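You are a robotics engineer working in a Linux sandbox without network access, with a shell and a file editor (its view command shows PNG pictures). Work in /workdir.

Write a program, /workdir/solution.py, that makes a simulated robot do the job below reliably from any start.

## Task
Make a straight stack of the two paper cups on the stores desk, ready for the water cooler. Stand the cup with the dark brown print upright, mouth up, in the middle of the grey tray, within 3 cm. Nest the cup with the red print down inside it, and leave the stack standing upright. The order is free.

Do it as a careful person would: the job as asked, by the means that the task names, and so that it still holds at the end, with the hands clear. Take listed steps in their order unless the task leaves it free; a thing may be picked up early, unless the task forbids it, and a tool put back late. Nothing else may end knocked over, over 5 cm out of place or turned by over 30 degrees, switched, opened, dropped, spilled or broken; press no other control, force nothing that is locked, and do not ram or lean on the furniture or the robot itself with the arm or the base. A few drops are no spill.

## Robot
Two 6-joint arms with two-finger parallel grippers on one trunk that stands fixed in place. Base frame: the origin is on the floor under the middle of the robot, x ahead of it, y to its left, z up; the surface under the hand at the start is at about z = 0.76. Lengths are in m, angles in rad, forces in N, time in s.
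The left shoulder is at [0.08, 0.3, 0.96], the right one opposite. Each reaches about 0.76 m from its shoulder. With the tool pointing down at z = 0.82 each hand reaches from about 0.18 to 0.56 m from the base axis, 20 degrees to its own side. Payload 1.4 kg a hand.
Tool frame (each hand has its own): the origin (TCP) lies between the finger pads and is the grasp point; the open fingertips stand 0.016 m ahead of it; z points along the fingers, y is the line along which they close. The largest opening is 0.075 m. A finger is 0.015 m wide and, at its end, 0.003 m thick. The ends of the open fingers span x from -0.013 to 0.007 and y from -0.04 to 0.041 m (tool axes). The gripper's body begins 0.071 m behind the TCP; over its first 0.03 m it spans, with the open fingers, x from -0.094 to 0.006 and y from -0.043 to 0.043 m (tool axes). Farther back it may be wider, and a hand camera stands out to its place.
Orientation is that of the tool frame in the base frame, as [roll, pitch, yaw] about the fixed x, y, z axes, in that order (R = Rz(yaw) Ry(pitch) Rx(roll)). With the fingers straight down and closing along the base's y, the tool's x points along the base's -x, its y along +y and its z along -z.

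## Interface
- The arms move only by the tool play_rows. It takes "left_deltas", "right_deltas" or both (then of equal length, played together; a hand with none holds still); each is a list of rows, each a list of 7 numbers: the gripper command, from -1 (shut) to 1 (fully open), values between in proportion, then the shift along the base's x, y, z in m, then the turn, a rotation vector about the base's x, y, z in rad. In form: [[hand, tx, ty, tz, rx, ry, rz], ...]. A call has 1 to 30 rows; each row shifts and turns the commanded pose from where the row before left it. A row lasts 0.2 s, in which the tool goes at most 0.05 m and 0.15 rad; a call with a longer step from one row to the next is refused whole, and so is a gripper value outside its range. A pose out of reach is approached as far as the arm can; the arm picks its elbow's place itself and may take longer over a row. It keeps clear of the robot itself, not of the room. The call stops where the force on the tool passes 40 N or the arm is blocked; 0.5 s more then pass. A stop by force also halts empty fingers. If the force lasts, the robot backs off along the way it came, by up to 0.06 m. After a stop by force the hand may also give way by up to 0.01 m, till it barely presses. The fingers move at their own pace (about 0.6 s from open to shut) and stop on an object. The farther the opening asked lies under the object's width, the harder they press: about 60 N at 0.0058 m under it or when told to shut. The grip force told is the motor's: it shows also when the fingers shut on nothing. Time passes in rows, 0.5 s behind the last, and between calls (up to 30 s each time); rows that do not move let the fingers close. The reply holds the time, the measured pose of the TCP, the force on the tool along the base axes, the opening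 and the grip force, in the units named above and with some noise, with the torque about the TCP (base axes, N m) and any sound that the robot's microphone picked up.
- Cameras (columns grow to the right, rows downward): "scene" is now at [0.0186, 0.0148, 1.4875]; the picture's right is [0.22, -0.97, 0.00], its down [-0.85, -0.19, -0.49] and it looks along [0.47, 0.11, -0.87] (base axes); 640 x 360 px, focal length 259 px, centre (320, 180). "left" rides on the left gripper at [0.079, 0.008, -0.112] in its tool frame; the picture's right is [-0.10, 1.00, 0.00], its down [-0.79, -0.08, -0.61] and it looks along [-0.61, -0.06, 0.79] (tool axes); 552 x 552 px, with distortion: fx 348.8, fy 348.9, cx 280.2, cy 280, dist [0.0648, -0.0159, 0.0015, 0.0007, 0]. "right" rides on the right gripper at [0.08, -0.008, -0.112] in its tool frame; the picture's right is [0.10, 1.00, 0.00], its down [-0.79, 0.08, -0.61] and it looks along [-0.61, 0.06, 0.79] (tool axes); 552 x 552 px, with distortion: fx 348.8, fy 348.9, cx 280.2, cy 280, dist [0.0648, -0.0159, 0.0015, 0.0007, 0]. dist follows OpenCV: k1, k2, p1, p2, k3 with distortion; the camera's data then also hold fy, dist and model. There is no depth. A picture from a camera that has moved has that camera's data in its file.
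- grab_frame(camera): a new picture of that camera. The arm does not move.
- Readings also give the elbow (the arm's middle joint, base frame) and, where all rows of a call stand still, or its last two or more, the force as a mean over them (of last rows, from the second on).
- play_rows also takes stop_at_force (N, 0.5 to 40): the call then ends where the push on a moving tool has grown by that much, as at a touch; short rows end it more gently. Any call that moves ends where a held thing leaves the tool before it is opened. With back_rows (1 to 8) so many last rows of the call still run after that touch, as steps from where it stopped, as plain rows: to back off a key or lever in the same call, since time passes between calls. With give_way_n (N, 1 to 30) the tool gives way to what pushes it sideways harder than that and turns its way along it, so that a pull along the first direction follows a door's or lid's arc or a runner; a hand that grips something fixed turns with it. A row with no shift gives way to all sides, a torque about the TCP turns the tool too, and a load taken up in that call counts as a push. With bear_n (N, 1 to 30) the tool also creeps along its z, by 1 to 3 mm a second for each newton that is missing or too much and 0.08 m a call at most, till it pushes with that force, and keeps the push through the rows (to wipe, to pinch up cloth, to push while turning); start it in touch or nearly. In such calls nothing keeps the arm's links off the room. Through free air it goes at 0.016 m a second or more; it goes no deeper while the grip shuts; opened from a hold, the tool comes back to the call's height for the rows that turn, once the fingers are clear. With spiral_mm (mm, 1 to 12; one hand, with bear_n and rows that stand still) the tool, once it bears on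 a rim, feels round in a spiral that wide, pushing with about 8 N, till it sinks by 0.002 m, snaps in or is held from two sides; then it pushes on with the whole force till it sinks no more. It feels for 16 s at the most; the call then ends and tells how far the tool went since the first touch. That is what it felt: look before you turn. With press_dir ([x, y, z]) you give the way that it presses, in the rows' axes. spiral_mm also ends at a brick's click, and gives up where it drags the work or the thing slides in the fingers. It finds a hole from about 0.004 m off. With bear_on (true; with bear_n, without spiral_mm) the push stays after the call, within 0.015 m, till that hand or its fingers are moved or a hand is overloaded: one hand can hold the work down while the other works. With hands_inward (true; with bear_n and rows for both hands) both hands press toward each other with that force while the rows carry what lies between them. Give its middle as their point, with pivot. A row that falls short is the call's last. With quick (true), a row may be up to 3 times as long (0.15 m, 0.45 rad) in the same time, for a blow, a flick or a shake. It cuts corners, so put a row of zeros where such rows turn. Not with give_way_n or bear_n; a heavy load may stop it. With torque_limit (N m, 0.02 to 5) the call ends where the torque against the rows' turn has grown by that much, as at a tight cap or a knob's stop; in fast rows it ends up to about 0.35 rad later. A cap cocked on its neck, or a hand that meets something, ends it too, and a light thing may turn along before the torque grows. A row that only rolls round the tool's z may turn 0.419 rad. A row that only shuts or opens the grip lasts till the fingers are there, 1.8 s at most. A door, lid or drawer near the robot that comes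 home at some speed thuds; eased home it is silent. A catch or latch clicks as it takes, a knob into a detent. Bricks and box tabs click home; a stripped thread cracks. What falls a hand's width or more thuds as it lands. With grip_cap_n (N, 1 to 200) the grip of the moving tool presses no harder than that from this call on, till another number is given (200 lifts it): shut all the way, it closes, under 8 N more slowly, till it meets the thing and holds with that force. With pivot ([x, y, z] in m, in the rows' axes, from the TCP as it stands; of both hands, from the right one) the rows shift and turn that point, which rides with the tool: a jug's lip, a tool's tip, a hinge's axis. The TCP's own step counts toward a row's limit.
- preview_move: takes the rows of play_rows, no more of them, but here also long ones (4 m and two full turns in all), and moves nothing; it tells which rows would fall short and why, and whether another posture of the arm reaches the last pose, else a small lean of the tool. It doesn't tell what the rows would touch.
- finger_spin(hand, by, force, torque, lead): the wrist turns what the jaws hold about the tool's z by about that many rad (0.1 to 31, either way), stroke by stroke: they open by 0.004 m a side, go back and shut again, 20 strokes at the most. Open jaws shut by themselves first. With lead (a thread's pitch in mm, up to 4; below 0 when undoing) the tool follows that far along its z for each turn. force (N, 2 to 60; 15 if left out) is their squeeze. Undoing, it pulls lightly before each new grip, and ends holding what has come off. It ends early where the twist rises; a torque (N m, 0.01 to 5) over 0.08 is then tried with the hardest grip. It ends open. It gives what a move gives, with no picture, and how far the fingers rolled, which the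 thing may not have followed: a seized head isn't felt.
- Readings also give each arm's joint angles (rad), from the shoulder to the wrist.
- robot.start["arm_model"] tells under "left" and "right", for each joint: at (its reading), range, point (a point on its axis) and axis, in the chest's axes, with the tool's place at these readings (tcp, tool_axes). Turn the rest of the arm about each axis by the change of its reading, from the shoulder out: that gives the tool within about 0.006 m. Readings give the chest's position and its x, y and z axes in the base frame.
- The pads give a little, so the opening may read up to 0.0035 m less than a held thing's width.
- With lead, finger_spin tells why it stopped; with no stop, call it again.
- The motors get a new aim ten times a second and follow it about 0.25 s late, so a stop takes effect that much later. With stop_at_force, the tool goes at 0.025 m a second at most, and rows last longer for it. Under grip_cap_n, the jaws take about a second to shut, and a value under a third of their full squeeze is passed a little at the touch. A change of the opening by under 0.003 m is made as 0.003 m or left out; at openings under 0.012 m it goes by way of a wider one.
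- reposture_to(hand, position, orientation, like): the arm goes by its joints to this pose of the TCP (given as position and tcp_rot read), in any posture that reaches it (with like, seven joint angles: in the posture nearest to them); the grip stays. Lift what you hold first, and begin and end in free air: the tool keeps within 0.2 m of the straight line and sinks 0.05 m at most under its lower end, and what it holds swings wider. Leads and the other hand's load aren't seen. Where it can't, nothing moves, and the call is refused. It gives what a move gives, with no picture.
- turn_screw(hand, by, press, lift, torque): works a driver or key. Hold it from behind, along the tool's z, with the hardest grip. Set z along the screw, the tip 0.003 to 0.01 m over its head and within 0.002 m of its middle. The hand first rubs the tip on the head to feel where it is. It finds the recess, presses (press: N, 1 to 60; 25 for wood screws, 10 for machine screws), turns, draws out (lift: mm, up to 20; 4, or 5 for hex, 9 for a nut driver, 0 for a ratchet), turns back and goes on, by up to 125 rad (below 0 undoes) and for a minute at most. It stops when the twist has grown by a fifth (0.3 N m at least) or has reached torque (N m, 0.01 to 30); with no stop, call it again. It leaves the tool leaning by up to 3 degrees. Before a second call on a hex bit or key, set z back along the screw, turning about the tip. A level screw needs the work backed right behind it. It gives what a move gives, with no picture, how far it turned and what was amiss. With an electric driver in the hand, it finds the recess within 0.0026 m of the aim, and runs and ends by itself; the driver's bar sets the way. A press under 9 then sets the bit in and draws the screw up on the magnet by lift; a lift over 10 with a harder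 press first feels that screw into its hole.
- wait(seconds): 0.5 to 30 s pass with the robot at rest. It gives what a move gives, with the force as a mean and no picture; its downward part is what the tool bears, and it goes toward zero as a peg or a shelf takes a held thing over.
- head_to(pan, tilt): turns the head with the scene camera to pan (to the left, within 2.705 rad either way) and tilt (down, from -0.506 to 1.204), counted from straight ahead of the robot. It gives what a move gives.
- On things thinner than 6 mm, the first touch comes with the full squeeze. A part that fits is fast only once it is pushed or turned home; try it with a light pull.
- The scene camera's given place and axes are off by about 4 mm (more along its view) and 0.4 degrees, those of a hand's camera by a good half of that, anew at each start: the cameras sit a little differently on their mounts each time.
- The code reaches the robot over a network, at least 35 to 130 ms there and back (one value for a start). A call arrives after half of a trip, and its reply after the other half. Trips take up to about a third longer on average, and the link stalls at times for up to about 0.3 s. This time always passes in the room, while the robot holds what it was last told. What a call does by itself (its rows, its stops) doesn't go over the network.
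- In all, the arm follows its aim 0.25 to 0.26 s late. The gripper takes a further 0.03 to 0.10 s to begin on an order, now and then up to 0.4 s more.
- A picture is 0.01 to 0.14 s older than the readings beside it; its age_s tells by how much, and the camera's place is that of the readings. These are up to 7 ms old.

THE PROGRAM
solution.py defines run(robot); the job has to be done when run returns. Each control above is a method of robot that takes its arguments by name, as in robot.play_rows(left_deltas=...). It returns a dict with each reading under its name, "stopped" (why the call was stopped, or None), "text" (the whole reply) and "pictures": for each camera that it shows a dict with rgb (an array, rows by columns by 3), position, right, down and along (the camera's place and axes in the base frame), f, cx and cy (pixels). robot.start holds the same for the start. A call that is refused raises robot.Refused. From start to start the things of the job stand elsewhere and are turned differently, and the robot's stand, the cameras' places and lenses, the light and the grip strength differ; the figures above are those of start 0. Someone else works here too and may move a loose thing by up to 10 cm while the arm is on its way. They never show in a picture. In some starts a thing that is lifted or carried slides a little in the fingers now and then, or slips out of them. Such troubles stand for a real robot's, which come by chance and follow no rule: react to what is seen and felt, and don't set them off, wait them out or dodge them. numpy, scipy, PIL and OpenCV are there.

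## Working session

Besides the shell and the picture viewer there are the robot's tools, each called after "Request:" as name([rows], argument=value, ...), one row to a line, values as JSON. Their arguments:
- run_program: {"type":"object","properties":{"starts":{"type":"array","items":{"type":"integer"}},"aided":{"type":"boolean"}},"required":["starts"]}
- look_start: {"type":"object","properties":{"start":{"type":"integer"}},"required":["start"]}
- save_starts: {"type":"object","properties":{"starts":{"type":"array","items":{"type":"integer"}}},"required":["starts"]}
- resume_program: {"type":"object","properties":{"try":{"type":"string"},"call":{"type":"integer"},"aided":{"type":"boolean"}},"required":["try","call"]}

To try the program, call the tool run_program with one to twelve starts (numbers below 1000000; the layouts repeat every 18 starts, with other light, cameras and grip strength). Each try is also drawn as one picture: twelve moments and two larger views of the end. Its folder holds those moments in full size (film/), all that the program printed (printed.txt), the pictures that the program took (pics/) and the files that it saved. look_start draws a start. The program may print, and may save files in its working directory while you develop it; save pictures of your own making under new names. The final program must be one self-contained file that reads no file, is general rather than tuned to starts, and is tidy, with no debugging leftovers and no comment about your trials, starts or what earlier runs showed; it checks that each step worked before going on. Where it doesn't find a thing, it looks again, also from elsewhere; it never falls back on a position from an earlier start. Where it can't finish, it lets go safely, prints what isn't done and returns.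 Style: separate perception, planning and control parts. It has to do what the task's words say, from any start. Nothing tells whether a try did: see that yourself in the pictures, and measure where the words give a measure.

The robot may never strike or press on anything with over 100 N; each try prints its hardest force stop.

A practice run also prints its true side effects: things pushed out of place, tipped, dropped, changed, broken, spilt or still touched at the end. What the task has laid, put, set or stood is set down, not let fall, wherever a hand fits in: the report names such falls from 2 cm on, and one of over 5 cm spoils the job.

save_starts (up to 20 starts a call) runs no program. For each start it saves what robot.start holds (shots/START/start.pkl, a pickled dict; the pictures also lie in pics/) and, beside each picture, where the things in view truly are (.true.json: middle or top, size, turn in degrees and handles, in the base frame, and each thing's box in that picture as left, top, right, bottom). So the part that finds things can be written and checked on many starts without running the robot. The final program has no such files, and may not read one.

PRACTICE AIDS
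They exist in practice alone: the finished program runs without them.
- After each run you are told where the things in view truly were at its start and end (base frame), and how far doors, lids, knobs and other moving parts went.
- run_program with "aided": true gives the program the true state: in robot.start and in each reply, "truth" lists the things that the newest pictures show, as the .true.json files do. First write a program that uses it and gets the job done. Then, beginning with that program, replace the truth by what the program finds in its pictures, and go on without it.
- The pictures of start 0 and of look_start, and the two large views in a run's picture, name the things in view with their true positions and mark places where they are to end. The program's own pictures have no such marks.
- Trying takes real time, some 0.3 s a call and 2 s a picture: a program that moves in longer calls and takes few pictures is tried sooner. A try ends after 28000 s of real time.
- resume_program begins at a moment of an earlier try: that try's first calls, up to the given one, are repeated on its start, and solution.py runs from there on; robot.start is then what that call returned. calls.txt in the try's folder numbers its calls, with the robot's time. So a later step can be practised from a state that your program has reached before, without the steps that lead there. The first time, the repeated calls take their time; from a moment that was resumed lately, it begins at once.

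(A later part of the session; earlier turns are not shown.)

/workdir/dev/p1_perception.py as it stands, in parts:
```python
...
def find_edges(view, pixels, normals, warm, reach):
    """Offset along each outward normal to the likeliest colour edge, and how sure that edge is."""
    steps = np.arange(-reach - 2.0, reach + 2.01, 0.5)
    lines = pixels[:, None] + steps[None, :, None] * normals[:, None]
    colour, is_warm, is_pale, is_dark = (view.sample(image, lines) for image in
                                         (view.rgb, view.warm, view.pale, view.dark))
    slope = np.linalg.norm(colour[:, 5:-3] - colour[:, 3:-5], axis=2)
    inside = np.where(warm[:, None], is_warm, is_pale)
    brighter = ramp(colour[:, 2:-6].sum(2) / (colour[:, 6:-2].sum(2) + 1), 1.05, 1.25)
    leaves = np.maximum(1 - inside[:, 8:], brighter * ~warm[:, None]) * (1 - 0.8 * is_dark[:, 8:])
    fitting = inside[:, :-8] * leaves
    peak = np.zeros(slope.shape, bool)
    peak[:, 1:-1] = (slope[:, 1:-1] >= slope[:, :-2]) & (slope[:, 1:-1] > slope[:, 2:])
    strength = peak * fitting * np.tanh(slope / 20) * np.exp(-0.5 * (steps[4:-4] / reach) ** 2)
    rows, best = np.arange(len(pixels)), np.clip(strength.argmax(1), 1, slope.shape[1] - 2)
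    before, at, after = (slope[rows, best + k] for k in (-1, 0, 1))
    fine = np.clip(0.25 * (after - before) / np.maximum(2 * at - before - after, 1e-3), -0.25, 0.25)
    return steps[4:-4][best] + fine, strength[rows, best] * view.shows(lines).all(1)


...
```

```bash
cd /workdir/dev; sed -i 's/np.maximum(1 - inside\[:, 8:\], brighter \* ~warm\[:, None\])/np.maximum(1 - inside[:, 8:], 0.5 * brighter * ~warm[:, None])/' p1_perception.py; grep -n "leaves =" p1_perception.py
OMP_NUM_THREADS=1 python3 t_hand2.py ../runs/005_start{4,2,13,10,3,1} > /tmp/o.txt; awk -F'scatter\\[' '{split($2,a," "); if (a[1]+0>1.5) print}' /tmp/o.txt; cat t_scene.py; time OMP_NUM_THREADS=1 python3 t_scene.py | cut -c1-200
```

```text
220:    leaves = np.maximum(1 - inside[:, 8:], 0.5 * brighter * ~warm[:, None]) * (1 - 0.8 * is_dark[:, 8:])
start4 072 q0.91 sup[0.34 0.13] err[ 1.5  4.2 10.2] ax[-0.9 -0.8] scatter[3.4 2.5]
start10 011 q0.94 sup[0.35 0.31] err[ 2.3  3.9 -0.1] ax[1.3 0.2] scatter[4.2 1.2]
start10 027 q0.96 sup[0.44 0.44] err[ 0.4  2.6 -3.1] ax[0.3 0.3] scatter[4.3 1.4]
start10 067 q0.57 sup[0.26 0.38] err[ 3.1  4.8 -4.4] ax[3.2 0.7] scatter[27.2  0.6]
start10 069 q0.58 sup[0.27 0.39] err[ 3.5  3.9 -4.6] ax[1.8 0.3] scatter[27.7  0.2]
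start3 070 q0.82 sup[0.22 0.  ] err[ -0.2  10.6 -18.4] ax[ 1.4 -1.4] scatter[1.8 1.5]
start1 062 q0.59 sup[0.2  0.25] err[-0.4  0.1 -2. ] ax[ 4.9 -0.7] scatter[4.2 2. ]
start1 064 q0.58 sup[0.19 0.26] err[-1.5  1.9 -2.1] ax[ 3.8 -0.3] scatter[4.7 1.3]
from lib import *
for d in sorted(glob.glob('../shots/*'),key=lambda d:int(d.split('/')[-1])):
    s=pickle.load(open(d+'/start.pkl','rb'));t=json.load(open(d+'/pics/000_scene.true.json'))['things']
    t0=time.time();v=View(s['pictures']['scene']);cups=find_cups(v);t1=time.time();tr=find_tray(v);t2=time.time()
    tc=[np.array(x['centre']) for x in t if x['name']=='paper cup' and 'centre' in x];tt=[x for x in t if x['name']=='parts tray'][0]
    o=f"{d[9:]:>3} {t1-t0:.1f}s {t2-t1:.1f}s tray {((tr.centre-tt['centre'][:2])*1e3).round(1)} {(np.degrees(tr.yaw)-tt['yaw']+90)%180-90:.0f} q{tr.quality:.2f}"
    for c in cups:
        e=min((c.middle-x for x in tc),key=np.linalg.norm)
        o+=f" | {c.colour} y{c.middle[1]:.2f} {(e*1e3).round(1)} t{np.degrees(c.tilt):.0f} q{c.quality:.2f}"
    print(o)
  0 0.5s 0.9s tray [-1.  -4.5] 0 q0.90 | red y-0.20 [ 3.4 -6.1  1.5] t0 q0.88 | brown y0.19 [-1.3 -3.1  1.4] t0 q0.74
  1 0.5s 0.9s tray [-0.2  1.4] -0 q0.89 | red y-0.18 [1.5 3.2 0.3] t0 q0.82 | brown y0.23 [-0.  -0.1 -0.3] t0 q0.72
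  2 1.1s 0.6s tray [ 2.4 -0.4] -0 q0.75 | red y-0.25 [ 4.1 -0.5  0.1] t0 q0.82 | brown y0.28 [ 4.  -0.5  0.9] t0 q0.79
  3 0.9s 0.8s tray [-10.3   1.9] -0 q0.82 | red y-0.17 [-8.3  2.8  0.4] t0 q0.82 | brown y0.21 [-10.7   1.6   0. ] t0 q0.82
  4 0.4s 0.9s tray [-2.6 -0.2] 0 q0.81 | red y-0.15 [-0.3  0.2  0.9] t0 q0.79 | brown y0.15 [-0.9 -0.3 -0.8] t0 q0.74
  5 0.7s 0.9s tray [-10.9  -1.5] -0 q0.84 | red y-0.12 [-9.4  0.5  0.6] t0 q0.85 | brown y0.27 [-7.3 -1.2  0.5] t0 q0.81
  6 0.9s 1.0s tray [-9.6  2.9] 1 q0.79 | red y-0.24 [-4.   4.7 -0. ] t0 q0.85 | brown y0.13 [-5.9  1.9  0.3] t0 q0.78
  7 0.7s 0.6s tray [0.3 4.4] 0 q0.85 | red y-0.20 [-0.7  3.4  1.1] t0 q0.85 | brown y0.17 [-0.5  4.4  1.4] t0 q0.81
  9 0.9s 0.9s tray [-2.2  2.9] -1 q0.88 | red y-0.18 [-1.   2.7  1.2] t0 q0.85 | brown y0.22 [0.2 3.2 0.7] t0 q0.75
 10 1.1s 0.6s tray [-3.5  0.1] 0 q0.55 | red y-0.40 [-1.4  0.8  0.1] t0 q0.83 | brown y0.01 [-2.1 -1.7  0.5] t0 q0.71
 11 1.0s 0.9s tray [-3.8 -5.7] -0 q0.86 | red y-0.18 [-2.5 -6.4  1.2] t0 q0.86 | brown y0.18 [-4.1 -4.6  1.4] t0 q0.77
 12 0.7s 0.6s tray [-12.3  -7.7] 0 q0.79 | red y-0.12 [-9.  -6.1 -0. ] t0 q0.85 | brown y0.26 [-11.4  -9.9   0.1] t0 q0.79
 13 1.0s 0.7s tray [ 2.8 -7.2] -0 q0.77 | brown y-0.04 [ 3.5 -9.7 -0. ] t0 q0.83
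 14 0.5s 0.7s tray [ 4.6 -3.8] -0 q0.83 | brown y0.27 [ 7.2 -4.   0.6] t0 q0.82 | red y-0.04 [ 5.2 -3.5  0.6] t0 q0.82
 15 0.4s 1.0s tray [-0.1  1.7] -0 q0.92 | red y-0.20 [0.4 1.2 0.8] t0 q0.74 | brown y0.19 [0.8 2.1 0.9] t0 q0.69
 16 1.1s 0.8s tray [-3.4 -0.4] -0 q0.90 | red y-0.10 [-2.7  0.8  0.6] t0 q0.86 | brown y0.26 [-0.7 -1.1  0. ] t0 q0.83
 17 0.8s 1.0s tray [-10.6  -3.4] -0 q0.94 | red y-0.14 [-9.1 -4.   1.1] t0 q0.79 | brown y0.29 [-9.7 -2.9  1.3] t0 q0.77
 18 0.5s 0.9s tray [ 1.3 -4.4] 0 q0.93 | red y-0.20 [ 5.1 -7.3  1.4] t0 q0.88 | brown y0.19 [ 1.7 -2.6  1.3] t0 q0.77
 20 1.1s 0.7s tray [-6.3 -0.1] -0 q0.80 | red y-0.25 [-3.   1.   0.1] t0 q0.85 | brown y0.28 [-3.8 -1.8  0.3] t0 q0.84
 31 0.9s 0.6s tray [1.1 6.8] -0 q0.76 | brown y-0.02 [0.2 7.8 1.1] t0 q0.76
 62 0.8s 0.6s tray [-4.9 -2.8] 0 q0.89 | red y-0.25 [-3.1 -0.   0.2] t0 q0.84 | brown y0.19 [-4.9 -4.6 -0.2] t0 q0.76
real	0m33.779s
user	0m32.381s
sys	0m2.908s
```

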